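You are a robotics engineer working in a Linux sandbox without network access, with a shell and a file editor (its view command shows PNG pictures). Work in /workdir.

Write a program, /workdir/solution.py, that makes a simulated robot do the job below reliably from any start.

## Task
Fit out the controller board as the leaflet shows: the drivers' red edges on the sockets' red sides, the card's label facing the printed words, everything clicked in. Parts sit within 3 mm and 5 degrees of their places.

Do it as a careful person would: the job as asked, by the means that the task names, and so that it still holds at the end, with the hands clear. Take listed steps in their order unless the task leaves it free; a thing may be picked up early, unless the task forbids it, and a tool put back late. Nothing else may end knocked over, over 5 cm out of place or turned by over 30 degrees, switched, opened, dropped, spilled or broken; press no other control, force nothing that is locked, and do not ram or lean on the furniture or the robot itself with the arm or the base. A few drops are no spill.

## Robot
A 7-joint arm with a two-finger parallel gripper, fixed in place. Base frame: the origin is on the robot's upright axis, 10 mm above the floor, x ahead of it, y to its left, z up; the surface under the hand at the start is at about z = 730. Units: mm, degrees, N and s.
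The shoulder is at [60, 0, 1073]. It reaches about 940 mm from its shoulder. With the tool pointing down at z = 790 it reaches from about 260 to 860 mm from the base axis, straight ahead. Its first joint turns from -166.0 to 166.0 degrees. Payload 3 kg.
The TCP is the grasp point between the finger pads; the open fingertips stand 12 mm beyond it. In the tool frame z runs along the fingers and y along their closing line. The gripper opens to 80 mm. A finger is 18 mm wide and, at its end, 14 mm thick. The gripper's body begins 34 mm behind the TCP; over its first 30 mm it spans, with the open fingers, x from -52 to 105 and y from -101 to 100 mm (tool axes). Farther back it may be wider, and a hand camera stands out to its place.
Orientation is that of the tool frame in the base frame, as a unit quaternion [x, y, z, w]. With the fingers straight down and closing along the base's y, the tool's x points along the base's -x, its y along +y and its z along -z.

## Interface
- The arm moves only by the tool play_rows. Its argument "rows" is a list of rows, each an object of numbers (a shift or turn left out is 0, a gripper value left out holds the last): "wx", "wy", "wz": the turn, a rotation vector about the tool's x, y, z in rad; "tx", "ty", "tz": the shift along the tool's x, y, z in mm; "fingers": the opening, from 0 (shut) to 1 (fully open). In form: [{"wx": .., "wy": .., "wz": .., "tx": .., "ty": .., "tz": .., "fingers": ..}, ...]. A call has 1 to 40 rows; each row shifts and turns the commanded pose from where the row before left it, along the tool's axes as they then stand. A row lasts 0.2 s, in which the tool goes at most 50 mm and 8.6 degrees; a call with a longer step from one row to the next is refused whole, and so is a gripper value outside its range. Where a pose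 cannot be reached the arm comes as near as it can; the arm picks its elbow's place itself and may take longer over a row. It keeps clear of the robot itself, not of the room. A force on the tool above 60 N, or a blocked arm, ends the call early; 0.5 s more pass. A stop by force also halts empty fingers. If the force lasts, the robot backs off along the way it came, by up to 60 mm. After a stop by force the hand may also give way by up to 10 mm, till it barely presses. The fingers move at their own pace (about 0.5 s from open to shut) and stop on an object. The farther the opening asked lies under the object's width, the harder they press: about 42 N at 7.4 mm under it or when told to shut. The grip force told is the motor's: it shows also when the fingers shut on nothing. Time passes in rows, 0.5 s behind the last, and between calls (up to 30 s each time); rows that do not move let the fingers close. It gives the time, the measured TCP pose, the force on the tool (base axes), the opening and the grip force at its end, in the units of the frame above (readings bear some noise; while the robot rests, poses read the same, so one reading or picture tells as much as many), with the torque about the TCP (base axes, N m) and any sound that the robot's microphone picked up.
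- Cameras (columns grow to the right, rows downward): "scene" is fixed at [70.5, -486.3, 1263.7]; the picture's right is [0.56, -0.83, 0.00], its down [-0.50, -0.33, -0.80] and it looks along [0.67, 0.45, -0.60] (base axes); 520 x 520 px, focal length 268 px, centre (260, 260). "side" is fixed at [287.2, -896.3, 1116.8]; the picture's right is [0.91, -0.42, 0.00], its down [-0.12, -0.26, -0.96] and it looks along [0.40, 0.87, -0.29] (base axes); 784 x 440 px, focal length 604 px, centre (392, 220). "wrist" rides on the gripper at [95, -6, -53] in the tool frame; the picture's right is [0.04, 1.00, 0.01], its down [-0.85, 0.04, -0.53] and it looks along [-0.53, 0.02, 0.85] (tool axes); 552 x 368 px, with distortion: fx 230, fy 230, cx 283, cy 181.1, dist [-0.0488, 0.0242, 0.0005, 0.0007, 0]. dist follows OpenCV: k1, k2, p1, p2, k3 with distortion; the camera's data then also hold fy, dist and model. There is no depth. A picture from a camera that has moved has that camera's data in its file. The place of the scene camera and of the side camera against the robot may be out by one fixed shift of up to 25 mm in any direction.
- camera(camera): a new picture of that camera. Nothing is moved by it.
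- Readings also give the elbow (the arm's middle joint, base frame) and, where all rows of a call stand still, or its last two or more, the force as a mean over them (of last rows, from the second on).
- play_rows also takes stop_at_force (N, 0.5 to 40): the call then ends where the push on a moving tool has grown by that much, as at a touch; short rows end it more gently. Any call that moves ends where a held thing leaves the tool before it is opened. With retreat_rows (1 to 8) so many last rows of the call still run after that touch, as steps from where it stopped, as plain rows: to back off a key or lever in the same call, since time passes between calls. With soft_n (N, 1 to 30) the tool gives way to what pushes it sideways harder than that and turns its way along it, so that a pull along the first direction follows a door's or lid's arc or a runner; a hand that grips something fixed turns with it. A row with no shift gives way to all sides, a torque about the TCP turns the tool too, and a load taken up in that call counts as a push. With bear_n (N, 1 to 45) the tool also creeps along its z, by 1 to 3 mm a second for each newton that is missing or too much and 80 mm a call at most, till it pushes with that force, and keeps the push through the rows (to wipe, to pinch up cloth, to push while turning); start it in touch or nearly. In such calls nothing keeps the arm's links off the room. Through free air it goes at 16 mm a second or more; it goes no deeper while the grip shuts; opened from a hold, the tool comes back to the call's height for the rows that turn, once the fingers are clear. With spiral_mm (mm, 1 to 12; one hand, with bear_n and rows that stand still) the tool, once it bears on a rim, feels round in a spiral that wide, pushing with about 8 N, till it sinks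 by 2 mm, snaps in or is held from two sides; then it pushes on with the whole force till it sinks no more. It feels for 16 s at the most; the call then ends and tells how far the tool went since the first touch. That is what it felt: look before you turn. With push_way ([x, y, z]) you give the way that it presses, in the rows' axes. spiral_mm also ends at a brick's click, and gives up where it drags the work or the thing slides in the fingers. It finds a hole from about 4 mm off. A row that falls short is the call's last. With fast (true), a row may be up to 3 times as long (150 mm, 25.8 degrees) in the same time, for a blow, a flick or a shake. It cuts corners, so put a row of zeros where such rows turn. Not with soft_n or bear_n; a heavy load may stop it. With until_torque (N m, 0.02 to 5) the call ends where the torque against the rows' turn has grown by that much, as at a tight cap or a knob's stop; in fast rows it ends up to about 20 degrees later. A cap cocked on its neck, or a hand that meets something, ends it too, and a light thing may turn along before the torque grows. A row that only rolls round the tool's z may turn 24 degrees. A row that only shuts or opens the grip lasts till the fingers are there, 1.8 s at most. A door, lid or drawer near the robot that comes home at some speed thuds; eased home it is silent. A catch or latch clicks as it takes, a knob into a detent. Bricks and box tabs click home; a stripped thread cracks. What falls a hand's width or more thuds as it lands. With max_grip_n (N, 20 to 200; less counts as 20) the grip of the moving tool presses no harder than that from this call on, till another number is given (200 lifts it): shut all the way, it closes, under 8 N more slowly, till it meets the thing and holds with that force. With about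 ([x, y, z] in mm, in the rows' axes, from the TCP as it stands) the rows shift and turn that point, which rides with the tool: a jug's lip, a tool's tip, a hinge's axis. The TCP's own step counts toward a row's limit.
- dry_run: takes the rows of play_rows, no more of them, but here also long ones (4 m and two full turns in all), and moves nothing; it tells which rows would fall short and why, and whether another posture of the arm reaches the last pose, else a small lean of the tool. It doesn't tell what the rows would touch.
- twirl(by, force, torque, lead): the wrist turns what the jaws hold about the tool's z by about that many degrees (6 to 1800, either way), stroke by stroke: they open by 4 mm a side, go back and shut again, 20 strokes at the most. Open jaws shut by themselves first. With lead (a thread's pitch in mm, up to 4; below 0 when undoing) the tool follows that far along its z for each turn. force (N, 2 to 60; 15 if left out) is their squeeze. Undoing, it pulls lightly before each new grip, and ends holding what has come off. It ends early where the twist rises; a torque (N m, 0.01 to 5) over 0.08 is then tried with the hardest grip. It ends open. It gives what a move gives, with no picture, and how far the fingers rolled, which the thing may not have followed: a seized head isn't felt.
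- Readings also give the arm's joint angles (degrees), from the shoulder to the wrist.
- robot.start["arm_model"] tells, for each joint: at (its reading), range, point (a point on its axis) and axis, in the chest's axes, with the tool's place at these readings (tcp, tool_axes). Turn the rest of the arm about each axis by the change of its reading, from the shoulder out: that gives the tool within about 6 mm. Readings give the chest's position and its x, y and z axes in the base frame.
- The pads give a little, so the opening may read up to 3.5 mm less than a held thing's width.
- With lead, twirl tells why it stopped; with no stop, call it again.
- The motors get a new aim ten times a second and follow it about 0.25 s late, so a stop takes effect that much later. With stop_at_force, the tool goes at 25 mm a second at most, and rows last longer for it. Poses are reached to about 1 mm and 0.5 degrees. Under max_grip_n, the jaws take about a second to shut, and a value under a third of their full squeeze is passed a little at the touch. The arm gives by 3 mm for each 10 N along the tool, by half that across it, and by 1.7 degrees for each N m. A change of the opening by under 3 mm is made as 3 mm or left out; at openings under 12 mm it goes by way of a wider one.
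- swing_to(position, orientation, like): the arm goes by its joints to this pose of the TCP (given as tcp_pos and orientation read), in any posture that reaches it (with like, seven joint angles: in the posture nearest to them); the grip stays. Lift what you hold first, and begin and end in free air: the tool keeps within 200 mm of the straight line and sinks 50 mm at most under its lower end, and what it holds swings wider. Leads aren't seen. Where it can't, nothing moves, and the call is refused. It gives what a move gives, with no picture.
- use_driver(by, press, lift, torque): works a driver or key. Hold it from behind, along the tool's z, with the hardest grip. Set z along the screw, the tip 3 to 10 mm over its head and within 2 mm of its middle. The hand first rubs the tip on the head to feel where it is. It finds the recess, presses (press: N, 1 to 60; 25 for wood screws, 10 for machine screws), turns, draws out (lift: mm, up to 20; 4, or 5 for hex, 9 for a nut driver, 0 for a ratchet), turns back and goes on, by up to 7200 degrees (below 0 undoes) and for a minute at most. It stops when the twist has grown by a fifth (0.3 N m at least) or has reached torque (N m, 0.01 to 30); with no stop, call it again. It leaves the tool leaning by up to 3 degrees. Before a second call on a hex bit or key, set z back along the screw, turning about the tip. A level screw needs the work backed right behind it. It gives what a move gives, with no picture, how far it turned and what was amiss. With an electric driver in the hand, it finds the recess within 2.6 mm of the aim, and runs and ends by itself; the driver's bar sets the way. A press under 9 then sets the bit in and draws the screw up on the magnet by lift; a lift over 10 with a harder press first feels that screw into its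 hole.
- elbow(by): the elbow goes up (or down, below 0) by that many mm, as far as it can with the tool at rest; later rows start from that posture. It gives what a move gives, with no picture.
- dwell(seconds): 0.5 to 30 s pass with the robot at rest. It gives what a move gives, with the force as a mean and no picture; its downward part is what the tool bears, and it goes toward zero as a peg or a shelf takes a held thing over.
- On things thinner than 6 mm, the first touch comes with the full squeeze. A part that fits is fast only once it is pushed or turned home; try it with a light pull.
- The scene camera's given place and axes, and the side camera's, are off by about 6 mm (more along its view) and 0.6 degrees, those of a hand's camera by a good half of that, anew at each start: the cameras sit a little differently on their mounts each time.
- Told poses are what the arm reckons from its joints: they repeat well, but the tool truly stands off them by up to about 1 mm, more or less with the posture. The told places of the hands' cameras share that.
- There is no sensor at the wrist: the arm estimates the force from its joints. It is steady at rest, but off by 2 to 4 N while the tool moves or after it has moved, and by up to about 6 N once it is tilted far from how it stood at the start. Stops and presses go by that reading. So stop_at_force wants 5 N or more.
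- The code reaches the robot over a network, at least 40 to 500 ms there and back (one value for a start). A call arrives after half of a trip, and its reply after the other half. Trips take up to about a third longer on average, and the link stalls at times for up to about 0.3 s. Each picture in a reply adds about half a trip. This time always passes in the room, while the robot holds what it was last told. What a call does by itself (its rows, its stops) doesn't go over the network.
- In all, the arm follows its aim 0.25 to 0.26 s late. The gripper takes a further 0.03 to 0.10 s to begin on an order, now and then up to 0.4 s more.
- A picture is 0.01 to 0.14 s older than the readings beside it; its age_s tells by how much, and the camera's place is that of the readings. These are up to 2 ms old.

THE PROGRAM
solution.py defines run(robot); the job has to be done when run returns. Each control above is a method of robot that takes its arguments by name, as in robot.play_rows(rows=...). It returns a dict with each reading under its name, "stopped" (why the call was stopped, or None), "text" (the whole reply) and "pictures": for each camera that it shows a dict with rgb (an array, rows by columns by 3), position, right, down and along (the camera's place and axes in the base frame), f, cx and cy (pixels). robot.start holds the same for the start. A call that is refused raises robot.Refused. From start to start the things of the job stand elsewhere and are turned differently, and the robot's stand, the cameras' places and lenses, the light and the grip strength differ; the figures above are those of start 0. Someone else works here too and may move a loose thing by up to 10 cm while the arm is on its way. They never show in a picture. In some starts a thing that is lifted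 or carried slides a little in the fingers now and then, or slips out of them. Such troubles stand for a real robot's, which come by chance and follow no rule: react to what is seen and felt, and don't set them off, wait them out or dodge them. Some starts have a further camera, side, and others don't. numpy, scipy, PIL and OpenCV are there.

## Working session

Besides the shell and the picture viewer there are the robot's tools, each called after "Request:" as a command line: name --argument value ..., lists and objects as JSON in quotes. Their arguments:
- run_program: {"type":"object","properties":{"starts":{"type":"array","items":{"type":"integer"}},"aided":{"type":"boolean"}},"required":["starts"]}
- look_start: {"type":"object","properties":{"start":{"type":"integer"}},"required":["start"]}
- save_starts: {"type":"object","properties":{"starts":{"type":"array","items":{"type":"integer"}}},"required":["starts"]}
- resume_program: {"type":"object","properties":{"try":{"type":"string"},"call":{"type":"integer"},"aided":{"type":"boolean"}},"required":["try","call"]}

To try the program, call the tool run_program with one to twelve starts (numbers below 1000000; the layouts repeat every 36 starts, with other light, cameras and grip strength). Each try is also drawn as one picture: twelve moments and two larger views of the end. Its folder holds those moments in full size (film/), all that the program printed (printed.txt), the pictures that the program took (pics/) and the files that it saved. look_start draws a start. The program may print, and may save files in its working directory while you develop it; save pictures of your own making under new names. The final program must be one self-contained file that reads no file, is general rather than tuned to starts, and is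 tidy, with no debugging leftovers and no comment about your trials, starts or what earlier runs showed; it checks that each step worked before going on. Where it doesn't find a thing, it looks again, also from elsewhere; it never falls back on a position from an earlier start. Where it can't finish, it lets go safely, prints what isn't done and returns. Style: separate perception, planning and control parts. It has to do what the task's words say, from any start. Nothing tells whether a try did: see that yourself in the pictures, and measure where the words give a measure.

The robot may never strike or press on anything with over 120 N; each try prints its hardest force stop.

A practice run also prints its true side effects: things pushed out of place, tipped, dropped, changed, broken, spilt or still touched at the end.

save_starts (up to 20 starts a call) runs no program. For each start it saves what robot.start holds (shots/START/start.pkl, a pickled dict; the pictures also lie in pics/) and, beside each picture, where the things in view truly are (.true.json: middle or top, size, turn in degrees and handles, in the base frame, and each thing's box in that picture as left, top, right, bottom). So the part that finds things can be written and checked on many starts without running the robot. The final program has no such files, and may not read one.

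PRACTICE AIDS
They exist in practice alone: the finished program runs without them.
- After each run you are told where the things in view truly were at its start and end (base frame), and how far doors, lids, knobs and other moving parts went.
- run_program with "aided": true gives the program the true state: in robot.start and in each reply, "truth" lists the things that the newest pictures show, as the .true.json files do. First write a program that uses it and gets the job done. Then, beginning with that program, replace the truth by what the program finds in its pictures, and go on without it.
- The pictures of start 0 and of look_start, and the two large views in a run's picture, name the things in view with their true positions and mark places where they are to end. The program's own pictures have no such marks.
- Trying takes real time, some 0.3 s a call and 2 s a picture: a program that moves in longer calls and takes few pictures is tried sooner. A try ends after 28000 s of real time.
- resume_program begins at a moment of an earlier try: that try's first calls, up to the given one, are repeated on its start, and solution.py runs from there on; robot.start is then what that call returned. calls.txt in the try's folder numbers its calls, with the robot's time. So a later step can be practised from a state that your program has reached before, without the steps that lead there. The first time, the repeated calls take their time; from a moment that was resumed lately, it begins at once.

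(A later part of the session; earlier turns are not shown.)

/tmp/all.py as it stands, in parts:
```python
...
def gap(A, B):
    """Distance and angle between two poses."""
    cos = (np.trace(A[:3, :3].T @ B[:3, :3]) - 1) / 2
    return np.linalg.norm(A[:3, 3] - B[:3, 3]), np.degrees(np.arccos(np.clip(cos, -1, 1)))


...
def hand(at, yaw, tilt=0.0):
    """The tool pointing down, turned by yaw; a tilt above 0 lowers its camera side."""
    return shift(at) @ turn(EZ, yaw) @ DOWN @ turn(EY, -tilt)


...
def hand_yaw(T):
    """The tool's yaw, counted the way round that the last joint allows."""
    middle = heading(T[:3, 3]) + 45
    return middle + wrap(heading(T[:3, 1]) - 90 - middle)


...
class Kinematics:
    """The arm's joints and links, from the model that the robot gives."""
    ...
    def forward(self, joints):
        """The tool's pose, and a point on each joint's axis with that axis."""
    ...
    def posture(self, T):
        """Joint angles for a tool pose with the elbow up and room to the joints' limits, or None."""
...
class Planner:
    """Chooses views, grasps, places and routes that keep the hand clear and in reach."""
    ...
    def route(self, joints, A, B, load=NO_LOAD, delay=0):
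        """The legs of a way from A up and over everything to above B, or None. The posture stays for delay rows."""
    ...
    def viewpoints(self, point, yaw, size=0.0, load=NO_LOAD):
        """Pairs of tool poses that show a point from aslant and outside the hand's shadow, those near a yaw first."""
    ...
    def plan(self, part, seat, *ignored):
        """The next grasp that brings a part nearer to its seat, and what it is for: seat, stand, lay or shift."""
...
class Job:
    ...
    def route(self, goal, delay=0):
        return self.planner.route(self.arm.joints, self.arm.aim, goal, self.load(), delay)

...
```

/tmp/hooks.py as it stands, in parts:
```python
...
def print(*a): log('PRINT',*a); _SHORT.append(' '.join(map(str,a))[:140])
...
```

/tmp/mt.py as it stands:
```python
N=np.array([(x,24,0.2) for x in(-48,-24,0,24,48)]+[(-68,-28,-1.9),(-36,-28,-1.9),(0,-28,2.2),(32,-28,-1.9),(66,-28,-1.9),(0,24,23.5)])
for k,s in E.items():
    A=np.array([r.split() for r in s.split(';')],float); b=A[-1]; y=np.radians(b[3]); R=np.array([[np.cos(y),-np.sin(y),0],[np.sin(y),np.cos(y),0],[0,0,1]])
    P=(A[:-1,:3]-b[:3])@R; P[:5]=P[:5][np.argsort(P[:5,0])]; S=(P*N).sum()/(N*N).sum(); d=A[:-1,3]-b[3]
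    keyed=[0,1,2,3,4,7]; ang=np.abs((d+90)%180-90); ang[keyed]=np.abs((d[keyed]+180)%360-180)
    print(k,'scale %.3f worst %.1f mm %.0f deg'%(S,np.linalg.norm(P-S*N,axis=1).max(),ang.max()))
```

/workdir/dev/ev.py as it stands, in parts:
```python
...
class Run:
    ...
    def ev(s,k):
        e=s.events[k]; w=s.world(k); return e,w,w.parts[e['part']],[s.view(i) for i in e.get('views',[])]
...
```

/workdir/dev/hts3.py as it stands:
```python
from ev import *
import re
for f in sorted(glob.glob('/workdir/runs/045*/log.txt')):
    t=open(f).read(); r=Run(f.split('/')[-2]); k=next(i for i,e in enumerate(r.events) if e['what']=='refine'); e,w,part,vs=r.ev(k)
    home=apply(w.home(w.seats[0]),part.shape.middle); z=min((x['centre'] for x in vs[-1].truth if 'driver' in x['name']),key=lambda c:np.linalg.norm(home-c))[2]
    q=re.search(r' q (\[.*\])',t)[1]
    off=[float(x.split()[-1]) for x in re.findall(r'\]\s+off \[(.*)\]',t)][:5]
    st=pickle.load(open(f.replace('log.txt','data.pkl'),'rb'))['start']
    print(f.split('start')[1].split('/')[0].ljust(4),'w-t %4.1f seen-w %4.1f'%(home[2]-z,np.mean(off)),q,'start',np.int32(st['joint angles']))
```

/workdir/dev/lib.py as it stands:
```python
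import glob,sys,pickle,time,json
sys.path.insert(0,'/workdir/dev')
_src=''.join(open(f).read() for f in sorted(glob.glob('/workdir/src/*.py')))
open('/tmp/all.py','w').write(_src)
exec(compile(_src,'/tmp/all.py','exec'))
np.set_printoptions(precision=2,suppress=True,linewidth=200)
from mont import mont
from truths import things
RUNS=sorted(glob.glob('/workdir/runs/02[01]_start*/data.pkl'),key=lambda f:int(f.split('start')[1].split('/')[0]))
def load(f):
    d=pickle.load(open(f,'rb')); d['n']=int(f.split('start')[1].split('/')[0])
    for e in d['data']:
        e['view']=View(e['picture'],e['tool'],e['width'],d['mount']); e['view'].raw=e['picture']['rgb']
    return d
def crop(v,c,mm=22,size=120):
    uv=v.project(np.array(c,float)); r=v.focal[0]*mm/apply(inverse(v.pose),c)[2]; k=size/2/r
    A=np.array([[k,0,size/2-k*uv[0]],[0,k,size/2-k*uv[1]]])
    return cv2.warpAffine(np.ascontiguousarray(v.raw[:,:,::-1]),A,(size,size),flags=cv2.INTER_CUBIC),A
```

Request:
run_program --starts '[3985,4026,4067,4108,4149,4190,4231,4272,4313,4354,4395,4436]'

```text
start 3985: the program ran to its end; ended at 1580 s after 1061 calls; force stops 0; side effects: none; picture: runs/048_start3985/film.png
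truly, at the start (base frame, mm): stepper driver middle [355.0, 400.0, 754.0], turned 53.0 degrees; stepper driver middle [403.0, 535.0, 763.0], turned 153.0 degrees; stepper driver middle [654.0, 182.0, 763.0], turned -171.0 degrees; stepper driver middle [610.0, 562.0, 759.0], turned -5.0 degrees; stepper driver middle [639.0, 431.0, 763.0], turned -10.0 degrees; red fuse middle [786.0, 179.0, 758.0], turned -22.0 degrees; yellow fuse middle [821.0, 190.0, 758.0], turned -59.0 degrees; memory card middle [759.0, 124.0, 772.0], turned 152.0 degrees; two-way terminal plug middle [709.0, 342.0, 763.0], turned -75.0 degrees; four-way terminal plug middle [816.0, 237.0, 763.0], turned 33.0 degrees; fan bracket middle [484.0, 524.0, 773.0], turned -58.0 degrees; controller board middle [589.0, 335.0, 779.0], turned -41.0 degrees; controller kit board middle [605.0, 353.0, 757.0], turned -41.0 degrees
truly, at the end (base frame, mm): stepper driver middle [591.0, 371.0, 779.0], turned -41.0 degrees; stepper driver middle [627.0, 341.0, 779.0], turned -41.0 degrees; stepper driver middle [574.0, 386.0, 779.0], turned -41.0 degrees; stepper driver middle [644.0, 325.0, 779.0], turned -41.0 degrees; stepper driver middle [609.0, 356.0, 779.0], turned -41.0 degrees; red fuse middle [526.0, 361.0, 777.0], turned 139.0 degrees; yellow fuse middle [549.0, 340.0, 777.0], turned 139.0 degrees; memory card middle [576.0, 318.0, 781.0], turned -41.0 degrees; two-way terminal plug middle [600.0, 297.0, 777.0], turned -41.0 degrees; four-way terminal plug middle [624.0, 276.0, 777.0], turned -41.0 degrees; fan bracket middle [609.0, 356.0, 802.0], turned 139.0 degrees; controller board middle [594.0, 338.0, 779.0], turned -41.0 degrees; controller kit board middle [609.0, 355.0, 757.0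], turned -41.0 degrees; controller leaflet middle [872.0, 471.0, 880.0], turned -42.0 degrees
driver 5: the part slipped out; trying again.
the yellow fuse: the part slipped out; trying again.
All parts are clicked in.

start 4026: the program ran to its end; ended at 1415 s after 940 calls; force stops 0; side effects: none; picture: runs/048_start4026/film.png
truly, at the start (base frame, mm): stepper driver middle [524.0, 416.0, 753.0], turned -121.0 degrees; stepper driver middle [473.0, 359.0, 756.0], turned -136.0 degrees; stepper driver middle [613.0, 516.0, 747.0], turned 76.0 degrees; stepper driver middle [796.0, 283.0, 753.0], turned -33.0 degrees; stepper driver middle [613.0, 341.0, 753.0], turned -71.0 degrees; red fuse middle [898.0, 113.0, 748.0], turned 132.0 degrees; yellow fuse middle [590.0, 316.0, 748.0], turned -29.0 degrees; memory card middle [805.0, 19.0, 762.0], turned 148.0 degrees; two-way terminal plug middle [782.0, 251.0, 752.0], turned -63.0 degrees; four-way terminal plug middle [873.0, 59.0, 752.0], turned 78.0 degrees; fan bracket middle [607.0, 419.0, 763.0], turned 134.0 degrees
truly, at the end (base frame, mm): stepper driver middle [716.0, 224.0, 769.0], turned -46.0 degrees; stepper driver middle [684.0, 257.0, 769.0], turned -46.0 degrees; stepper driver middle [732.0, 207.0, 769.0], turned -46.0 degrees; stepper driver middle [700.0, 240.0, 769.0], turned -46.0 degrees; stepper driver middle [668.0, 273.0, 769.0], turned -46.0 degrees; red fuse middle [618.0, 253.0, 767.0], turned 134.0 degrees; yellow fuse middle [640.0, 230.0, 767.0], turned -46.0 degrees; memory card middle [664.0, 206.0, 771.0], turned -46.0 degrees; two-way terminal plug middle [685.0, 183.0, 767.0], turned -46.0 degrees; four-way terminal plug middle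 [708.0, 160.0, 767.0], turned -46.0 degrees; fan bracket middle [700.0, 240.0, 791.0], turned -46.0 degrees; controller board middle [683.0, 224.0, 769.0], turned -46.0 degrees; controller kit board middle [700.0, 240.0, 747.0], turned -46.0 degrees; controller leaflet middle [1004.0, 294.0, 870.0], turned -51.0 degrees
driver 1: the part slipped out; trying again.
driver 4: the part slipped out; trying again.
driver 5: the part slipped out; trying again.
All parts are clicked in.

start 4067: the program ran to its end; ended at 1302 s after 917 calls; force stops 3, the hardest at 92 N; side effects: none; picture: runs/048_start4067/film.png
truly, at the start (base frame, mm): stepper driver middle [560.0, -132.0, 758.0], turned -106.0 degrees; stepper driver middle [510.0, -69.0, 758.0], turned -6.0 degrees; stepper driver middle [621.0, -21.0, 758.0], turned -36.0 degrees; stepper driver middle [711.0, -140.0, 754.0], turned -166.0 degrees; stepper driver middle [529.0, -439.0, 758.0], turned -152.0 degrees; red fuse middle [635.0, -514.0, 754.0], turned 92.0 degrees; yellow fuse middle [528.0, -507.0, 754.0], turned 167.0 degrees; memory card middle [496.0, -525.0, 767.0], turned 89.0 degrees; two-way terminal plug middle [709.0, -190.0, 750.0], turned 44.0 degrees; four-way terminal plug middle [586.0, -515.0, 758.0], turned 35.0 degrees; fan bracket middle [650.0, -104.0, 768.0], turned -96.0 degrees; yellow towel middle [683.0, 203.0, 768.0], its own corners [[724.0, 299.0, 752.0], [615.0, 230.0, 744.0], [644.0, 85.0, 746.0], [737.0, 245.0, 759.0]], 20% lying open
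truly, at the end (base frame, mm): stepper driver middle [578.0, -260.0, 774.0], turned -96.0 degrees; stepper driver middle [576.0, -282.0, 774.0], turned -96.0 degrees; stepper driver middle [571.0, -327.0, 774.0], turned -96.0 degrees; stepper driver middle [574.0, -304.0, 774.0], turned -96.0 degrees; stepper driver middle [580.0, -238.0, 774.0], turned -96.0 degrees; red fuse middle [535.0, -215.0, 772.0], turned 84.0 degrees; yellow fuse middle [532.0, -244.0, 772.0], turned 84.0 degrees; memory card middle [528.0, -277.0, 776.0], turned -96.0 degrees; two-way terminal plug middle [525.0, -307.0, 772.0], turned 84.0 degrees; four-way terminal plug middle [522.0, -338.0, 772.0], turned -96.0 degrees; fan bracket middle [576.0, -282.0, 795.0], turned -96.0 degrees; controller board middle [554.0, -280.0, 774.0], turned -96.0 degrees; controller kit board middle [576.0, -282.0, 752.0], turned -96.0 degrees; controller leaflet middle [826.0, -400.0, 876.0], turned -100.0 degrees
the four-way plug: the part slipped out; trying again.
All parts are clicked in.

start 4108: the program ran to its end; ended at 1458 s after 912 calls; force stops 0; side effects: none; picture: runs/048_start4108/film.png
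truly, at the start (base frame, mm): stepper driver middle [505.0, -103.0, 758.0], turned -46.0 degrees; stepper driver middle [626.0, 57.0, 754.0], turned 133.0 degrees; stepper driver middle [440.0, -163.0, 750.0], turned -149.0 degrees; stepper driver middle [574.0, -145.0, 758.0], turned -70.0 degrees; stepper driver middle [682.0, -280.0, 758.0], turned -123.0 degrees; red fuse middle [481.0, -415.0, 754.0], turned 106.0 degrees; yellow fuse middle [550.0, -466.0, 754.0], turned 79.0 degrees; memory card middle [502.0, -502.0, 767.0], turned 86.0 degrees; two-way terminal plug middle [601.0, -500.0, 758.0], turned 150.0 degrees; four-way terminal plug middle [666.0, -475.0, 758.0], turned 19.0 degrees; fan bracket middle [652.0, -71.0, 768.0], turned -92.0 degrees; controller board middle [566.0, -260.0, 774.0], turned -92.0 degrees; controller kit board middle [588.0, -260.0, 752.0], turned -92.0 degrees
truly, at the end (base frame, mm): stepper driver middle [591.0, -238.0, 774.0], turned -92.0 degrees; stepper driver middle [588.0, -307.0, 774.0], turned -93.0 degrees; stepper driver middle [591.0, -215.0, 774.0], turned -92.0 degrees; stepper driver middle [590.0, -261.0, 774.0], turned -92.0 degrees; stepper driver middle [589.0, -284.0, 774.0], turned -92.0 degrees; red fuse middle [542.0, -195.0, 772.0], turned 88.0 degrees; yellow fuse middle [541.0, -225.0, 772.0], turned 88.0 degrees; memory card middle [540.0, -260.0, 776.0], turned -92.0 degrees; two-way terminal plug middle [539.0, -290.0, 772.0], turned -92.0 degrees; four-way terminal plug middle [538.0, -322.0, 772.0], turned -91.0 degrees; fan bracket middle [590.0, -261.0, 796.0], turned -92.0 degrees; controller board middle [567.0, -260.0, 774.0], turned -92.0 degrees; controller kit board middle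 [590.0, -261.0, 752.0], turned -92.0 degrees; controller leaflet middle [845.0, -396.0, 875.0], turned -102.0 degrees
All parts are clicked in.

start 4149: the program ran to its end; ended at 1638 s after 1082 calls; force stops 0; side effects: none; picture: runs/048_start4149/film.png
truly, at the start (base frame, mm): stepper driver middle [535.0, 561.0, 761.0], turned -33.0 degrees; stepper driver middle [591.0, 561.0, 761.0], turned 93.0 degrees; stepper driver middle [505.0, 500.0, 761.0], turned 174.0 degrees; stepper driver middle [715.0, 498.0, 754.0], turned -12.0 degrees; stepper driver middle [604.0, 443.0, 761.0], turned -92.0 degrees; red fuse middle [507.0, 70.0, 747.0], turned -75.0 degrees; yellow fuse middle [482.0, 323.0, 747.0], turned 160.0 degrees; memory card middle [542.0, 9.0, 769.0], turned 85.0 degrees; two-way terminal plug middle [682.0, 117.0, 760.0], turned -43.0 degrees; four-way terminal plug middle [681.0, 66.0, 760.0], turned -146.0 degrees; fan bracket middle [648.0, 479.0, 770.0], turned 95.0 degrees
truly, at the end (base frame, mm): stepper driver middle [615.0, 288.0, 777.0], turned -85.0 degrees; stepper driver middle [617.0, 265.0, 777.0], turned -85.0 degrees; stepper driver middle [611.0, 334.0, 777.0], turned -85.0 degrees; stepper driver middle [619.0, 241.0, 777.0], turned -85.0 degrees; stepper driver middle [613.0, 311.0, 777.0], turned -85.0 degrees; red fuse middle [559.0, 349.0, 775.0], turned -85.0 degrees; yellow fuse middle [561.0, 318.0, 775.0], turned -85.0 degrees; memory card middle [565.0, 283.0, 779.0], turned -85.0 degrees; two-way terminal plug middle [567.0, 252.0, 775.0], turned 94.0 degrees; four-way terminal plug middle [570.0, 219.0, 775.0], turned -85.0 degrees; fan bracket middle [615.0, 288.0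, 800.0], turned 95.0 degrees; controller board middle [592.0, 286.0, 777.0], turned -85.0 degrees; controller kit board middle [615.0, 287.0, 754.0], turned -85.0 degrees; controller leaflet middle [849.0, 177.0, 878.0], turned -84.0 degrees
driver 3: the part slipped out; trying again.
the red fuse: the held thing left the tool; the commanded pose is now the measured one; trying again.
the red fuse: the part slipped out; trying again.
the red fuse: the part slipped out; trying again.
All parts are clicked in.

start 4190: the program ran to its end; ended at 2345 s after 1557 calls; force stops 0; side effects: none; picture: runs/048_start4190/film.png
truly, at the start (base frame, mm): stepper driver middle [686.0, 387.0, 755.0], turned -105.0 degrees; stepper driver middle [562.0, 300.0, 751.0], turned 117.0 degrees; stepper driver middle [564.0, 247.0, 751.0], turned -96.0 degrees; stepper driver middle [653.0, 217.0, 759.0], turned -149.0 degrees; stepper driver middle [775.0, 119.0, 759.0], turned -172.0 degrees; red fuse middle [767.0, -144.0, 755.0], turned -90.0 degrees; yellow fuse middle [538.0, 173.0, 746.0], turned 102.0 degrees; memory card middle [609.0, -161.0, 767.0], turned 106.0 degrees; two-way terminal plug middle [649.0, 262.0, 759.0], turned 124.0 degrees; four-way terminal plug middle [583.0, -84.0, 759.0], turned 152.0 degrees; fan bracket middle [738.0, 282.0, 768.0], turned -90.0 degrees; controller board middle [660.0, 97.0, 774.0], turned -90.0 degrees; controller kit board middle [683.0, 97.0, 753.0], turned -90.0 degrees
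truly, at the end (base frame, mm): stepper driver middle [691.0, 58.0, 774.0], turned -91.0 degrees; stepper driver middle [692.0, 103.0, 774.0], turned -91.0 degrees; stepper driver middle [692.0, 147.0, 774.0], turned -91.0 degrees; stepper driver middle [692.0, 125.0, 774.0], turned -91.0 degrees; stepper driver middle [692.0, 80.0, 774.0], turned -91.0 degrees; red fuse middle [644.0, 166.0, 772.0], turned -91.0 degrees; yellow fuse middle [644.0, 137.0, 772.0], turned -91.0 degrees; memory card middle [644.0, 103.0, 776.0], turned -90.0 degrees; two-way terminal plug middle [644.0, 74.0, 772.0], turned -90.0 degrees; four-way terminal plug middle [643.0, 42.0, 772.0], turned -90.0 degrees; fan bracket middle [692.0, 103.0, 796.0], turned -91.0 degrees; controller board middle [670.0, 103.0, 774.0], turned -91.0 degrees; controller kit board middle [692.0, 102.0, 753.0], turned -91.0 degrees; controller leaflet middle [971.0, 13.0, 877.0], turned -95.0 degrees
driver 1: the part slipped out; trying again.
driver 5: the part slipped out; trying again.
driver 5: the part slipped out; trying again.
driver 5: the part slipped out; trying again.
the red fuse: the part did not go into its holder; trying again.
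the red fuse: the part slipped out; trying again.
the yellow fuse: the fingers did not close on the part as planned; trying again.
All parts are clicked in.

start 4231: the program ran to its end; ended at 1526 s after 993 calls; force stops 0; side effects: none; picture: runs/048_start4231/film.png
truly, at the start (base frame, mm): stepper driver middle [600.0, 20.0, 760.0], turned 92.0 degrees; stepper driver middle [550.0, 25.0, 760.0], turned -146.0 degrees; stepper driver middle [577.0, 158.0, 756.0], turned 179.0 degrees; stepper driver middle [771.0, -11.0, 751.0], turned -176.0 degrees; stepper driver middle [625.0, -15.0, 760.0], turned 146.0 degrees; red fuse middle [584.0, -321.0, 755.0], turned -123.0 degrees; yellow fuse middle [530.0, -55.0, 747.0], turned 18.0 degrees; memory card middle [624.0, -382.0, 768.0], turned 86.0 degrees; two-way terminal plug middle [766.0, -278.0, 759.0], turned 4.0 degrees; four-way terminal plug middle [749.0, -379.0, 759.0], turned -14.0 degrees; fan bracket middle [705.0, 47.0, 769.0], turned 59.0 degrees; yellow towel middle [687.0, 350.0, 770.0], its own corners [[712.0, 452.0, 753.0], [615.0, 366.0, 746.0], [667.0, 228.0, 747.0], [733.0, 400.0, 760.0]], 20% lying open
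truly, at the end (base frame, mm): stepper driver middle [662.0, -147.0, 776.0], turned -87.0 degrees; stepper driver middle [659.0, -101.0, 776.0], turned -87.0 degrees; stepper driver middle [664.0, -192.0, 776.0], turned -87.0 degrees; stepper driver middle [663.0, -170.0, 776.0], turned -87.0 degrees; stepper driver middle [660.0, -124.0, 776.0], turned -87.0 degrees; red fuse middle [609.0, -85.0, 774.0], turned 93.0 degrees; yellow fuse middle [610.0, -116.0, 774.0], turned 93.0 degrees; memory card middle [612.0, -150.0, 778.0], turned -87.0 degrees; two-way terminal plug middle [614.0, -180.0, 774.0], turned -87.0 degrees; four-way terminal plug middle [616.0, -212.0, 774.0], turned -87.0 degrees; fan bracket middle [662.0, -147.0, 798.0], turned 93.0 degrees; controller board middle [639.0, -148.0, 776.0], turned -87.0 degrees; controller kit board middle [661.0, -147.0, 754.0], turned -87.0 degrees; controller leaflet middle [951.0, -219.0, 877.0], turned -86.0 degrees
All parts are clicked in.

start 4272: the program ran to its end; ended at 1488 s after 845 calls; force stops 0; side effects: none; picture: runs/048_start4272/film.png
truly, at the start (base frame, mm): stepper driver middle [422.0, 557.0, 757.0], turned -178.0 degrees; stepper driver middle [381.0, 576.0, 753.0], turned 148.0 degrees; stepper driver middle [441.0, 481.0, 757.0], turned -103.0 degrees; stepper driver middle [740.0, 368.0, 757.0], turned 62.0 degrees; stepper driver middle [567.0, 582.0, 751.0], turned 48.0 degrees; red fuse middle [479.0, 331.0, 743.0], turned -144.0 degrees; yellow fuse middle [664.0, 209.0, 752.0], turned -4.0 degrees; memory card middle [763.0, 130.0, 766.0], turned 141.0 degrees; two-way terminal plug middle [664.0, 422.0, 757.0], turned -124.0 degrees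; four-way terminal plug middle [743.0, 212.0, 757.0], turned 158.0 degrees; fan bracket middle [513.0, 547.0, 767.0], turned 138.0 degrees; yellow towel middle [290.0, 739.0, 766.0], its own corners [[236.0, 828.0, 749.0], [229.0, 700.0, 742.0], [363.0, 639.0, 744.0], [288.0, 808.0, 756.0]], 20% lying open
truly, at the end (base frame, mm): stepper driver middle [626.0, 371.0, 774.0], turned -42.0 degrees; stepper driver middle [644.0, 355.0, 774.0], turned -42.0 degrees; stepper driver middle [590.0, 403.0, 774.0], turned -42.0 degrees; stepper driver middle [608.0, 387.0, 774.0], turned -41.0 degrees; stepper driver middle [662.0, 339.0, 774.0], turned -42.0 degrees; red fuse middle [541.0, 377.0, 772.0], turned 138.0 degrees; yellow fuse middle [565.0, 356.0, 772.0], turned 138.0 degrees; memory card middle [592.0, 332.0, 776.0], turned -42.0 degrees; two-way terminal plug middle [616.0, 311.0, 772.0], turned 138.0 degrees; four-way terminal plug middle [641.0, 288.0, 772.0], turned -42.0 degrees; fan bracket middle [626.0, 371.0, 797.0], turned 138.0 degrees; controller board middle [610.0, 353.0, 774.0], turned -42.0 degrees; controller kit board middle [626.0, 371.0, 751.0], turned -41.0 degrees; controller leaflet middle [910.0, 493.0, 874.0], turned -37.0 degrees
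All parts are clicked in.

start 4313: the program ran to its end; ended at 1692 s after 1022 calls; force stops 1, the hardest at 60 N; side effects: none; picture: runs/048_start4313/film.png
truly, at the start (base frame, mm): stepper driver middle [494.0, -215.0, 750.0], turned -28.0 degrees; stepper driver middle [529.0, -165.0, 750.0], turned 77.0 degrees; stepper driver middle [520.0, -73.0, 750.0], turned -9.0 degrees; stepper driver middle [724.0, -186.0, 741.0], turned -76.0 degrees; stepper driver middle [647.0, -446.0, 750.0], turned -56.0 degrees; red fuse middle [548.0, -214.0, 745.0], turned 62.0 degrees; yellow fuse middle [533.0, -481.0, 745.0], turned 23.0 degrees; memory card middle [512.0, -573.0, 759.0], turned 90.0 degrees; two-way terminal plug middle [570.0, -464.0, 749.0], turned -176.0 degrees; four-way terminal plug middle [637.0, -601.0, 749.0], turned -51.0 degrees; fan bracket middle [649.0, -132.0, 760.0], turned 71.0 degrees; yellow towel middle [666.0, 150.0, 759.0], its own corners [[703.0, 247.0, 742.0], [597.0, 175.0, 735.0], [631.0, 31.0, 737.0], [718.0, 194.0, 749.0]], 20% lying open
truly, at the end (base frame, mm): stepper driver middle [580.0, -293.0, 766.0], turned -95.0 degrees; stepper driver middle [578.0, -317.0, 766.0], turned -95.0 degrees; stepper driver middle [574.0, -364.0, 766.0], turned -95.0 degrees; stepper driver middle [572.0, -387.0, 766.0], turned -95.0 degrees; stepper driver middle [576.0, -340.0, 766.0], turned -95.0 degrees; red fuse middle [530.0, -269.0, 764.0], turned 85.0 degrees; yellow fuse middle [528.0, -301.0, 764.0], turned 85.0 degrees; memory card middle [525.0, -336.0, 768.0], turned -95.0 degrees; two-way terminal plug middle [523.0, -367.0, 764.0], turned -94.0 degrees; four-way terminal plug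 middle [520.0, -401.0, 764.0], turned -95.0 degrees; fan bracket middle [576.0, -340.0, 789.0], turned 85.0 degrees; controller board middle [552.0, -338.0, 766.0], turned -95.0 degrees; controller kit board middle [576.0, -340.0, 743.0], turned -95.0 degrees; controller leaflet middle [791.0, -530.0, 867.0], turned -94.0 degrees
driver 5: the fingers met something on the way down; trying again.
All parts are clicked in.

start 4354: the program ran to its end; ended at 1819 s after 1085 calls; force stops 1, the hardest at 60 N; side effects: none; picture: runs/048_start4354/film.png
truly, at the start (base frame, mm): stepper driver middle [610.0, 95.0, 758.0], turned 88.0 degrees; stepper driver middle [476.0, 24.0, 754.0], turned -86.0 degrees; stepper driver middle [590.0, 19.0, 762.0], turned 56.0 degrees; stepper driver middle [708.0, -150.0, 754.0], turned 140.0 degrees; stepper driver middle [730.0, -346.0, 754.0], turned 151.0 degrees; red fuse middle [588.0, -497.0, 757.0], turned -145.0 degrees; yellow fuse middle [468.0, -186.0, 749.0], turned -12.0 degrees; memory card middle [490.0, -471.0, 770.0], turned 73.0 degrees; two-way terminal plug middle [605.0, -99.0, 761.0], turned 119.0 degrees; four-way terminal plug middle [641.0, -540.0, 753.0], turned -1.0 degrees; fan bracket middle [662.0, -57.0, 771.0], turned -99.0 degrees; controller board middle [565.0, -227.0, 777.0], turned -93.0 degrees; controller kit board middle [587.0, -228.0, 756.0], turned -93.0 degrees
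truly, at the end (base frame, mm): stepper driver middle [588.0, -274.0, 777.0], turned -92.0 degrees; stepper driver middle [591.0, -208.0, 777.0], turned -93.0 degrees; stepper driver middle [589.0, -252.0, 777.0], turned -92.0 degrees; stepper driver middle [592.0, -185.0, 777.0], turned -93.0 degrees; stepper driver middle [590.0, -230.0, 777.0], turned -93.0 degrees; red fuse middle [545.0, -164.0, 775.0], turned 87.0 degrees; yellow fuse middle [543.0, -194.0, 775.0], turned -93.0 degrees; memory card middle [542.0, -227.0, 779.0], turned -93.0 degrees; two-way terminal plug middle [540.0, -257.0, 775.0], turned -93.0 degrees; four-way terminal plug middle [539.0, -289.0, 775.0], turned -93.0 degrees; fan bracket middle [590.0, -230.0, 799.0], turned 87.0 degrees; controller board middle [567.0, -229.0, 777.0], turned -93.0 degrees; controller kit board middle [589.0, -229.0, 756.0], turned -93.0 degrees; controller leaflet middle [841.0, -302.0, 880.0], turned -91.0 degrees
All parts are clicked in.

start 4395: the program ran to its end; ended at 1389 s after 953 calls; force stops 0; side effects: none; picture: runs/048_start4395/film.png
truly, at the start (base frame, mm): stepper driver middle [641.0, -28.0, 758.0], turned -62.0 degrees; stepper driver middle [557.0, -127.0, 758.0], turned -40.0 degrees; stepper driver middle [642.0, 49.0, 754.0], turned 86.0 degrees; stepper driver middle [763.0, -26.0, 754.0], turned 126.0 degrees; stepper driver middle [786.0, -73.0, 754.0], turned -105.0 degrees; red fuse middle [554.0, -468.0, 746.0], turned -153.0 degrees; yellow fuse middle [525.0, -185.0, 746.0], turned -87.0 degrees; memory card middle [625.0, -511.0, 767.0], turned 85.0 degrees; two-way terminal plug middle [788.0, -129.0, 749.0], turned 142.0 degrees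; four-way terminal plug middle [581.0, -394.0, 758.0], turned -79.0 degrees; fan bracket middle [701.0, -77.0, 768.0], turned 87.0 degrees; controller board middle [631.0, -261.0, 774.0], turned -85.0 degrees; controller kit board middle [654.0, -259.0, 752.0], turned -85.0 degrees
truly, at the end (base frame, mm): stepper driver middle [654.0, -239.0, 774.0], turned -85.0 degrees; stepper driver middle [652.0, -216.0, 774.0], turned -85.0 degrees; stepper driver middle [656.0, -261.0, 774.0], turned -85.0 degrees; stepper driver middle [660.0, -306.0, 774.0], turned -85.0 degrees; stepper driver middle [658.0, -283.0, 774.0], turned -85.0 degrees; red fuse middle [602.0, -202.0, 772.0], turned 95.0 degrees; yellow fuse middle [605.0, -232.0, 772.0], turned 95.0 degrees; memory card middle [607.0, -265.0, 776.0], turned -85.0 degrees; two-way terminal plug middle [610.0, -295.0, 772.0], turned -85.0 degrees; four-way terminal plug middle [613.0, -327.0, 772.0], turned 95.0 degrees; fan bracket middle [656.0, -261.0, 796.0], turned -85.0 degrees; controller board middle [633.0, -263.0, 774.0], turned -85.0 degrees; controller kit board middle [656.0, -261.0, 752.0], turned -85.0 degrees; controller leaflet middle [950.0, -379.0, 876.0], turned -90.0 degrees
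All parts are clicked in.

start 4436: the program ran to its end; ended at 1545 s after 960 calls; force stops 0; side effects: none; picture: runs/048_start4436/film.png
truly, at the start (base frame, mm): stepper driver middle [461.0, -86.0, 750.0], turned 142.0 degrees; stepper driver middle [512.0, -9.0, 755.0], turned -172.0 degrees; stepper driver middle [604.0, 45.0, 755.0], turned -156.0 degrees; stepper driver middle [752.0, -80.0, 750.0], turned 86.0 degrees; stepper driver middle [713.0, -148.0, 748.0], turned -32.0 degrees; red fuse middle [627.0, -460.0, 750.0], turned -103.0 degrees; yellow fuse middle [512.0, -465.0, 750.0], turned 84.0 degrees; memory card middle [483.0, -489.0, 763.0], turned 80.0 degrees; two-way terminal plug middle [642.0, -285.0, 754.0], turned 121.0 degrees; four-way terminal plug middle [452.0, -359.0, 749.0], turned -104.0 degrees; fan bracket middle [654.0, -47.0, 764.0], turned -95.0 degrees; controller board middle [556.0, -230.0, 770.0], turned -95.0 degrees; controller kit board middle [579.0, -232.0, 748.0], turned -95.0 degrees
truly, at the end (base frame, mm): stepper driver middle [588.0, -190.0, 770.0], turned -95.0 degrees; stepper driver middle [586.0, -213.0, 770.0], turned -95.0 degrees; stepper driver middle [582.0, -259.0, 770.0], turned -95.0 degrees; stepper driver middle [580.0, -281.0, 770.0], turned -95.0 degrees; stepper driver middle [584.0, -236.0, 770.0], turned -95.0 degrees; red fuse middle [540.0, -167.0, 768.0], turned 85.0 degrees; yellow fuse middle [537.0, -197.0, 768.0], turned 85.0 degrees; memory card middle [534.0, -231.0, 772.0], turned -95.0 degrees; two-way terminal plug middle [531.0, -262.0, 768.0], turned -95.0 degrees; four-way terminal plug middle [529.0, -294.0, 768.0], turned -95.0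 degrees; fan bracket middle [584.0, -236.0, 793.0], turned 85.0 degrees; controller board middle [561.0, -234.0, 770.0], turned -95.0 degrees; controller kit board middle [583.0, -235.0, 748.0], turned -95.0 degrees; controller leaflet middle [823.0, -421.0, 872.0], turned -89.0 degrees
All parts are clicked in.
```

```bash
cd /workdir; python3 - <<'EOF'
import numpy as np
E={
3985:"591 371 779 -41;627 341 779 -41;574 386 779 -41;644 325 779 -41;609 356 779 -41;526 361 777 139;549 340 777 139;576 318 781 -41;600 297 777 -41;624 276 777 -41;609 356 802 139;594 338 779 -41",
4026:"716 224 769 -46;684 257 769 -46;732 207 769 -46;700 240 769 -46;668 273 769 -46;618 253 767 134;640 230 767 -46;664 206 771 -46;685 183 767 -46;708 160 767 -46;700 240 791 -46;683 224 769 -46",
4067:"578 -260 774 -96;576 -282 774 -96;571 -327 774 -96;574 -304 774 -96;580 -238 774 -96;535 -215 772 84;532 -244 772 84;528 -277 776 -96;525 -307 772 84;522 -338 772 -96;576 -282 795 -96;554 -280 774 -96",
4108:"591 -238 774 -92;588 -307 774 -93;591 -215 774 -92;590 -261 774 -92;589 -284 774 -92;542 -195 772 88;541 -225 772 88;540 -260 776 -92;539 -290 772 -92;538 -322 772 -91;590 -261 796 -92;567 -260 774 -92",
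4149:"615 288 777 -85;617 265 777 -85;611 334 777 -85;619 241 777 -85;613 311 777 -85;559 349 775 -85;561 318 775 -85;565 283 779 -85;567 252 775 94;570 219 775 -85;615 288 800 95;592 286 777 -85",
4190:"691 58 774 -91;692 103 774 -91;692 147 774 -91;692 125 774 -91;692 80 774 -91;644 166 772 -91;644 137 772 -91;644 103 776 -90;644 74 772 -90;643 42 772 -90;692 103 796 -91;670 103 774 -91",
4231:"662 -147 776 -87;659 -101 776 -87;664 -192 776 -87;663 -170 776 -87;660 -124 776 -87;609 -85 774 93;610 -116 774 93;612 -150 778 -87;614 -180 774 -87;616 -212 774 -87;662 -147 798 93;639 -148 776 -87",
4272:"626 371 774 -42;644 355 774 -42;590 403 774 -42;608 387 774 -41;662 339 774 -42;541 377 772 138;565 356 772 138;592 332 776 -42;616 311 772 138;641 288 772 -42;626 371 797 138;610 353 774 -42",
4313:"580 -293 766 -95;578 -317 766 -95;574 -364 766 -95;572 -387 766 -95;576 -340 766 -95;530 -269 764 85;528 -301 764 85;525 -336 768 -95;523 -367 764 -94;520 -401 764 -95;576 -340 789 85;552 -338 766 -95",
4354:"588 -274 777 -92;591 -208 777 -93;589 -252 777 -92;592 -185 777 -93;590 -230 777 -93;545 -164 775 87;543 -194 775 -93;542 -227 779 -93;540 -257 775 -93;539 -289 775 -93;590 -230 799 87;567 -229 777 -93",
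4395:"654 -239 774 -85;652 -216 774 -85;656 -261 774 -85;660 -306 774 -85;658 -283 774 -85;602 -202 772 95;605 -232 772 95;607 -265 776 -85;610 -295 772 -85;613 -327 772 95;656 -261 796 -85;633 -263 774 -85",
4436:"588 -190 770 -95;586 -213 770 -95;582 -259 770 -95;580 -281 770 -95;584 -236 770 -95;540 -167 768 85;537 -197 768 85;534 -231 772 -95;531 -262 768 -95;529 -294 768 -95;584 -236 793 85;561 -234 770 -95"}
exec(open('/tmp/mt.py').read())
EOF
cat runs/04[678]_start*/printed.txt | sed 's/^[^:]*: //' | sort | uniq -c; grep -l "slipped\|left the tool" runs/04[678]_start*/printed.txt | wc -l; cmp solution.py dev/final_v4.py.txt && cat src/*.py dev/hooks.py > solution.py
```

```text
3985 scale 0.971 worst 0.9 mm 0 deg
4026 scale 0.962 worst 0.8 mm 0 deg
4067 scale 0.924 worst 0.8 mm 0 deg
4108 scale 0.954 worst 1.0 mm 1 deg
4149 scale 0.973 worst 1.0 mm 1 deg
4190 scale 0.926 worst 1.3 mm 1 deg
4231 scale 0.950 worst 1.0 mm 0 deg
4272 scale 0.999 worst 1.0 mm 1 deg
4313 scale 0.983 worst 1.3 mm 1 deg
4354 scale 0.930 worst 1.3 mm 1 deg
4395 scale 0.936 worst 1.1 mm 0 deg
4436 scale 0.957 worst 0.8 mm 0 deg
     36 All parts are clicked in.
      2 the fingers did not close on the part as planned; trying again.
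      3 the fingers met something on the way down; trying again.
      1 the held thing left the tool; the commanded pose is now the measured one; trying again.
      1 the part did not go into its holder; trying again.
     33 the part slipped out; trying again.
14
```

Request:
run_program --starts '[4067]' --aided true

```text
start 4067: the program ran to its end; ended at 650 s after 404 calls; force stops 0; side effects: none; picture: runs/049_start4067/film.png
truly, at the start (base frame, mm): stepper driver middle [560.0, -132.0, 758.0], turned -106.0 degrees; stepper driver middle [510.0, -69.0, 758.0], turned -6.0 degrees; stepper driver middle [621.0, -21.0, 758.0], turned -36.0 degrees; stepper driver middle [711.0, -140.0, 754.0], turned -166.0 degrees; stepper driver middle [529.0, -439.0, 758.0], turned -152.0 degrees; red fuse middle [635.0, -514.0, 754.0], turned 92.0 degrees; yellow fuse middle [528.0, -507.0, 754.0], turned 167.0 degrees; memory card middle [496.0, -525.0, 767.0], turned 89.0 degrees; two-way terminal plug middle [709.0, -190.0, 750.0], turned 44.0 degrees; four-way terminal plug middle [586.0, -515.0, 758.0], turned 35.0 degrees; fan bracket middle [650.0, -104.0, 768.0], turned -96.0 degrees; yellow towel middle [683.0, 203.0, 768.0], its own corners [[724.0, 299.0, 752.0], [615.0, 230.0, 744.0], [644.0, 85.0, 746.0], [737.0, 245.0, 759.0]], 20% lying open
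truly, at the end (base frame, mm): stepper driver middle [578.0, -260.0, 774.0], turned -96.0 degrees; stepper driver middle [302.0, -55.0, 750.0], turned -103.0 degrees; stepper driver middle [621.0, -21.0, 758.0], turned -36.0 degrees; stepper driver middle [711.0, -140.0, 754.0], turned -166.0 degrees; stepper driver middle [580.0, -238.0, 774.0], turned -96.0 degrees; red fuse middle [635.0, -514.0, 754.0], turned 92.0 degrees; yellow fuse middle [528.0, -507.0, 754.0], turned 167.0 degrees; memory card middle [496.0, -525.0, 767.0], turned 89.0 degrees; two-way terminal plug middle [709.0, -190.0, 750.0], turned 44.0 degrees; four-way terminal plug middle [586.0, -515.0, 758.0], turned 35.0 degrees; fan bracket middle [650.0, -104.0, 768.0], turned -96.0 degrees; yellow towel middle [683.0, 203.0, 768.0], its own corners [[724.0, 299.0, 752.0], [615.0, 230.0, 744.0], [644.0, 85.0, 746.0], [737.0, 245.0, 759.0]], 20% lying open
ped out | search | driver 3: there is no way to look at a place | driver 3: there is no way to look at a place | driver 3: there is no way to look at a place | driver 3: there is no way to look at a place | driver 3: there is no way to look at a place | driver 3: there is no way to look at a place | driver 3: there is no way to look at a place | driver 3: there is no way to look at a place | ABORT [sim 650s real 543s cpu 90s calls 404 pics 84 rss 380]
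```

```bash
cd /workdir; cp dev/final_v4.py.txt solution.py; f=runs/049_start4067/log.txt; grep "FIT\|limit\|press 50\|press 21\|press 48" $f | sed 's/(the readings.*//' | cut -c1-150; cd dev; sed -i 's#runs/045\*#runs/049*#' hts3.py; ./py hts3.py
```

```text
[59 92s] FIT driver 1
[112 187s]     press 21 True h 1.2 F [-2.   1.7 15.1]
[112 187s]     press 50 True h 1.2 F [-2.   1.7 15.1]
[119 195s] FIT driver 2
[195 299s]     press 21 True h 1.4 F [-2.7  1.4 17. ]
[195 299s]     press 50 True h 1.4 F [-2.7  1.4 17. ]
[202 307s] FIT driver 3
4067 w-t  0.5 seen-w  0.5 [ -29   34    0  117    0   28 -112] start [ 23 -10   1 129   0  61  24]
```

```bash
cd /workdir; f=runs/049_start4067/log.txt; sed -n '/FIT driver 3/,$p' $f | grep -v "m -\?0\.[0-7]. c" | cut -c1-190 | head -50; python3 - <<'EOF'
import re
c=open('/workdir/runs/048_start4067/calls.txt').read().splitlines()
print([l for l in c if len(l.split())>4][:10])
EOF
```

```text
[202 307s] FIT driver 3
[206 312s]   follow [37, 38] True [0.9 0.7] -0.11
[206 312s]   search driver ev 29 v [37, 38] at [-205.1  -65.6    6.6] tilt 104 m 1.74 c 0.47 p 0.61 e 0.86 rest TRUE off [0.9 0.6 1.4] tilt 104
[206 312s]   plan driver ev 30 lay tilt -0 yaw -6 m 1.00 bite 1.07 w 18.8 open 31.9 0.3s
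[215 324s]     creep 0.6 xy [0.1 0. ] tilt -0 F [ 1.  -1.7  1.3]
[216 325s]     grip 17.8
[219 328s]   hold driver ev 31 v [39]  [0. 0. 0.] TRUE off [0.8 0.4 1.3] tilt 104 flip 0.18 0.11
[225 338s]     creep 0.3 xy [0.2 0.3] tilt 0 F [ 0.3 -1.6  0.9]
[232 345s]   search driver ev 32 v [40, 41] at [ 156.  -200.5   -1.7] tilt 104 m 1.73 c 0.44 p 0.64 e 0.86 rest TRUE off [1.6 0.3 1.1] tilt 104
[232 345s]   plan driver ev 33 stand tilt -56 yaw 84 m 0.46 bite 0.54 w 18.8 open 31.9 0.3s
[240 357s]     creep 0.3 xy [-0.3  0. ] tilt -56 F [-1.2 -2.5  1.1]
[241 358s]     grip 17.6
[245 361s]   hold driver ev 34 v [42] SLID [-2.  0.  0.] TRUE off [1.3 0.  1. ] tilt 104 flip 0.17 0.12
[250 370s]     creep -0.5 xy [-0.2 -0.2] tilt 33 F [-0.2  0.5  1.5]
[257 378s]   search driver ev 35 v [43, 44] at [ 161.9 -199.7    2.4] tilt 0 m 1.65 c 0.50 p 0.68 e 0.71 rest TRUE off [0.8 0.4 1.1] tilt 0
[257 378s]   plan driver ev 36 seat tilt 0 yaw 68 m 1.00 bite 1.00 w 12.9 open 23.9 0.0s
[264 387s]     creep 0.3 xy [ 0.2 -0.4] tilt 0 F [ 0.4 -0.7  2. ]
[265 388s]     grip 11.8
[270 394s]   follow [45, 46] True [-0.6 -0.5] -0.07
[270 394s]   hold driver ev 37 v [45, 46]  [0. 0. 0.] TRUE off [1.3 0.9 0.9] tilt 0 flip 0.07 0.13
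[271 396s]     play_rows ['stopped in row 6: the held thing left the tool; the commanded pose is now the measured one'] F [0.4, -1.7, 0.4] w 0.0 q [-51  32  22 117 -20  34 -98]
[271 396s] PRINT driver 3: the part slipped out; trying again.
[276 402s]   follow [47, 48] True [-0.   0.1] 0.02
[277 405s]     grip 0.0
[277 405s] SEARCH ['driver']
[297 444s]   follow [50, 53] True [ 0.3 -0.2] 0.02
[297 444s]   search driver ev 40 v [50, 49, 53, 51] at [-84.7 174.7  -1.8] tilt 104 m 1.48 c 0.45 p 0.64 e 0.61 rest TRUE off [1.2 1.6 0.9] tilt 104
[301 454s]   search driver ev 41 v [55, 56] at [-84.2 174.8  -1.4] tilt 104 m 1.68 c 0.60 p 0.67 e 0.65 rest TRUE off [1.3 1.1 1.4] tilt 104
[301 454s]   plan driver ev 42 lay tilt 8 yaw -18 m -0.28 bite 0.44 w 21.3 open 30.3 1.0s
[308 469s]     creep -0.2 xy [0.4 0.2] tilt 8 F [ 0.9 -1.2  0.6]
[309 470s]     grip 19.5
[313 473s]   hold driver ev 43 v [57]  [0. 0. 0.] TRUE off [-0.  -1.4  0.9] tilt 107 flip 0.00 0.02
[314 477s]     play_rows ['stopped in row 13: the held thing left the tool; the commanded pose is now the measured one'] F [1.2, -0.4, 0.3] w 0.0 q [-47  30  14 115   1  42 -94]
[314 477s] PRINT driver 3: the part slipped out; trying again.
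[319 482s]   follow [58, 59] True [-0.2  0.2] -0.07
[320 484s]     grip 0.0
[320 484s] SEARCH ['driver']
[335 519s]   follow [61, 64] True [ 0.2 -0.1] 0.07
[371 581s]   follow [75, 70] True [-0.2 -0.4] 0.00
[396 636s]   follow [75, 70] True [-0. -0.] -0.00
[396 636s]   search driver ev 45 v [78, 77] at [-198.1 -273.6   -2. ] tilt 104 m 1.50 c 0.34 p 0.51 e 0.80 rest TRUE off [0.9 0.4 0.8] tilt 104
[396 636s] PRINT driver 3: there is no way to look at a place; trying again.
[397 642s] PRINT driver 3: there is no way to look at a place; trying again.
[398 643s] PRINT driver 3: there is no way to look at a place; trying again.
[399 644s] PRINT driver 3: there is no way to look at a place; trying again.
[400 645s] PRINT driver 3: there is no way to look at a place; trying again.
[401 646s] PRINT driver 3: there is no way to look at a place; trying again.
[402 648s] PRINT driver 3: there is no way to look at a place; trying again.
[403 649s] PRINT driver 3: there is no way to look at a place; trying again.
[]
```

View /workdir/runs/049_start4067/film.png

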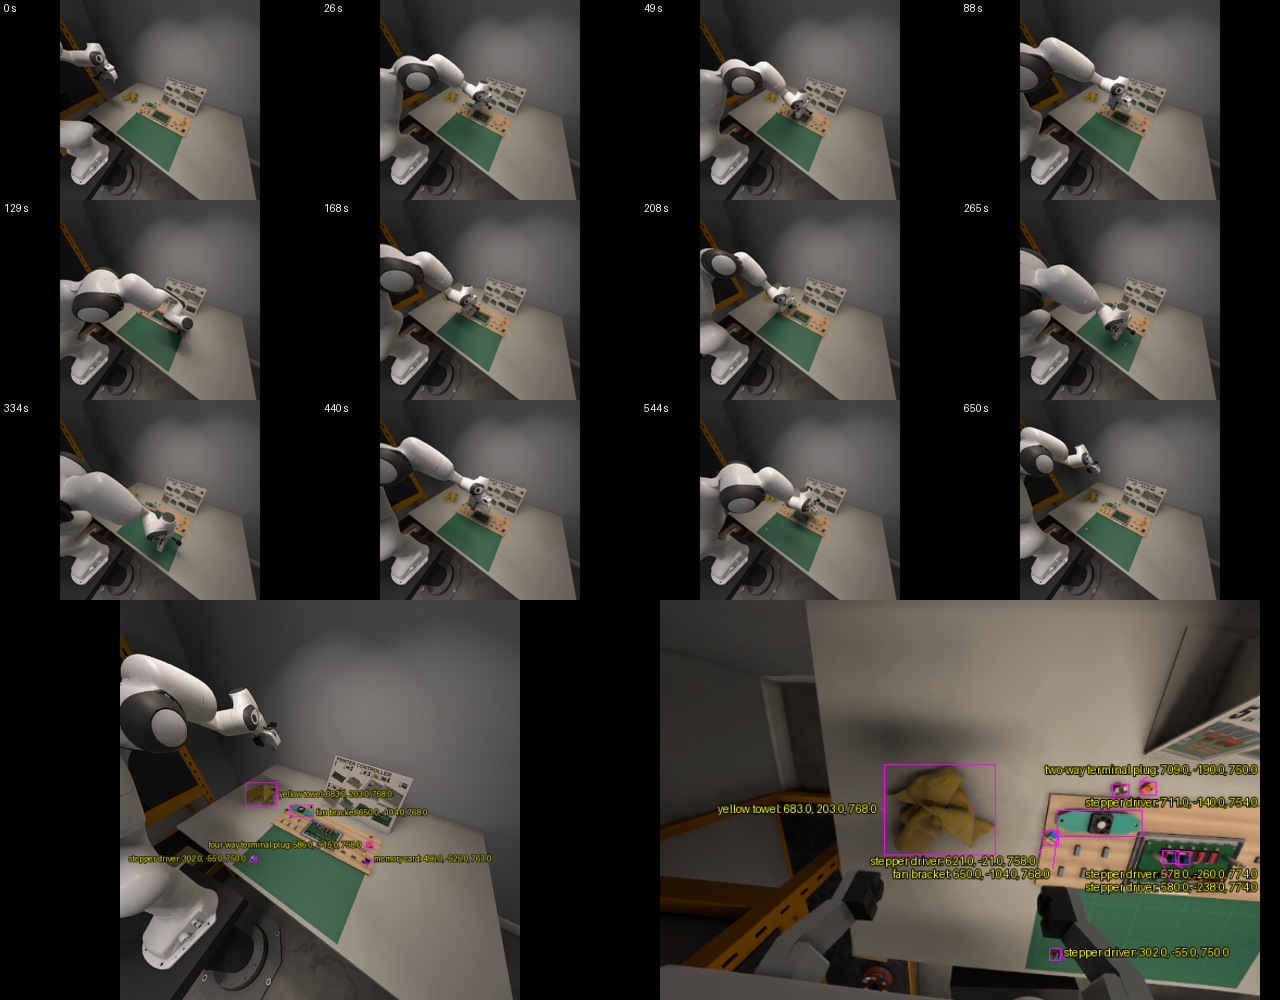

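```bash
cd /workdir/dev; cat > near.py <<'EOF'
from ev import *
r=Run('049_start4067'); e,w,part,vs=r.ev(45); part.pose=e['pose']; part.resting=True; K=Kinematics(r.d['start']); P=Planner(K,w); pt=part.middle
print(K.limits.tolist()); q=r.d['legs'][-1][1]; A=K.forward(q)[0]; print(np.int32(q),A[:3,3],hand_yaw(A))
V=list(P.viewpoints(pt,hand_yaw(A))); print(len(V))
for poses in V[:8]: print([(int(hand_yaw(T)),int(np.hypot(*T[:2,3])),np.int32(K.posture(T)).tolist(),bool(P.route(q,A,T))) for T in poses])
for rr in (240,260,280,300,320,340,360,380):
    print(rr,[None if (j:=K.posture(hand((rr,0,z),0))) is None else np.int32(j)[[1,3,5]].tolist() for z in (755,805,830)])
g,why=P.plan(part,w.seats[2]); print(why,g and (g.merit,hand_yaw(g.tool),g.tool[:3,2]))
EOF
./py near.py
```

```text
[[-164.0, 164.0], [-99.0, 99.0], [-164.0, 164.0], [6.0, 174.0], [-164.0, 164.0], [-33.0, 179.0], [-209.0, 119.0]]
[  -5   31   17  106  -30   27 -141] [748.07 127.23 912.61] 174.09671214523905
0
240 [None, None, None]
260 [None, None, None]
280 [None, None, None]
300 [None, None, None]
320 [None, None, None]
340 [None, None, None]
360 [None, None, None]
380 [None, None, None]
stand (np.float64(0.4398254309073901), np.float64(-103.17719117440525), array([ 0.19,  0.81, -0.56]))
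```

```bash
cd /workdir/dev; cat > near2.py <<'EOF'
from ev import *
r=Run('049_start4067'); K=Kinematics(r.d['start'])
K.checked=lambda j,T,room:(np.int32(j)[[1,3,4,5]].tolist(),np.round(gap(K.forward(j)[0],T),1).tolist())
for rr in (260,300,340,380,420):
    print(rr,[K.posture(hand((rr,0,z),0)) for z in (755,815)],[K.posture(hand((rr,0,805),0,t)) for t in (-15,-30)])
EOF
./py near2.py
```

```text
260 [([17, 183, 0, -21], [0.0, 0.0]), ([-13, 190, 0, 3], [0.0, 0.0])] [([-8, 180, 0, 22], [0.0, 0.0]), ([-1, 170, 0, 40], [0.0, 0.0])]
300 [([15, 178, 0, -14], [0.0, 0.0]), ([-8, 183, 0, 4], [0.0, 0.0])] [([-3, 173, 0, 24], [0.0, 0.0]), ([3, 163, 0, 43], [0.0, 0.0])]
340 [([16, 172, 0, -8], [0.0, 0.0]), ([-3, 176, 0, 6], [0.0, 0.0])] [([1, 166, 0, 26], [0.0, 0.0]), ([7, 156, 0, 45], [0.0, 0.0])]
380 [([17, 166, 0, -3], [0.0, 0.0]), ([1, 169, 0, 9], [0.0, 0.0])] [([5, 159, 0, 29], [0.0, 0.0]), ([11, 149, 0, 48], [0.0, 0.0])]
420 [([19, 159, 0, 1], [0.0, 0.0]), ([5, 162, 0, 12], [0.0, 0.0])] [([9, 152, 0, 32], [0.0, 0.0]), ([16, 141, 0, 51], [0.0, 0.0])]
```

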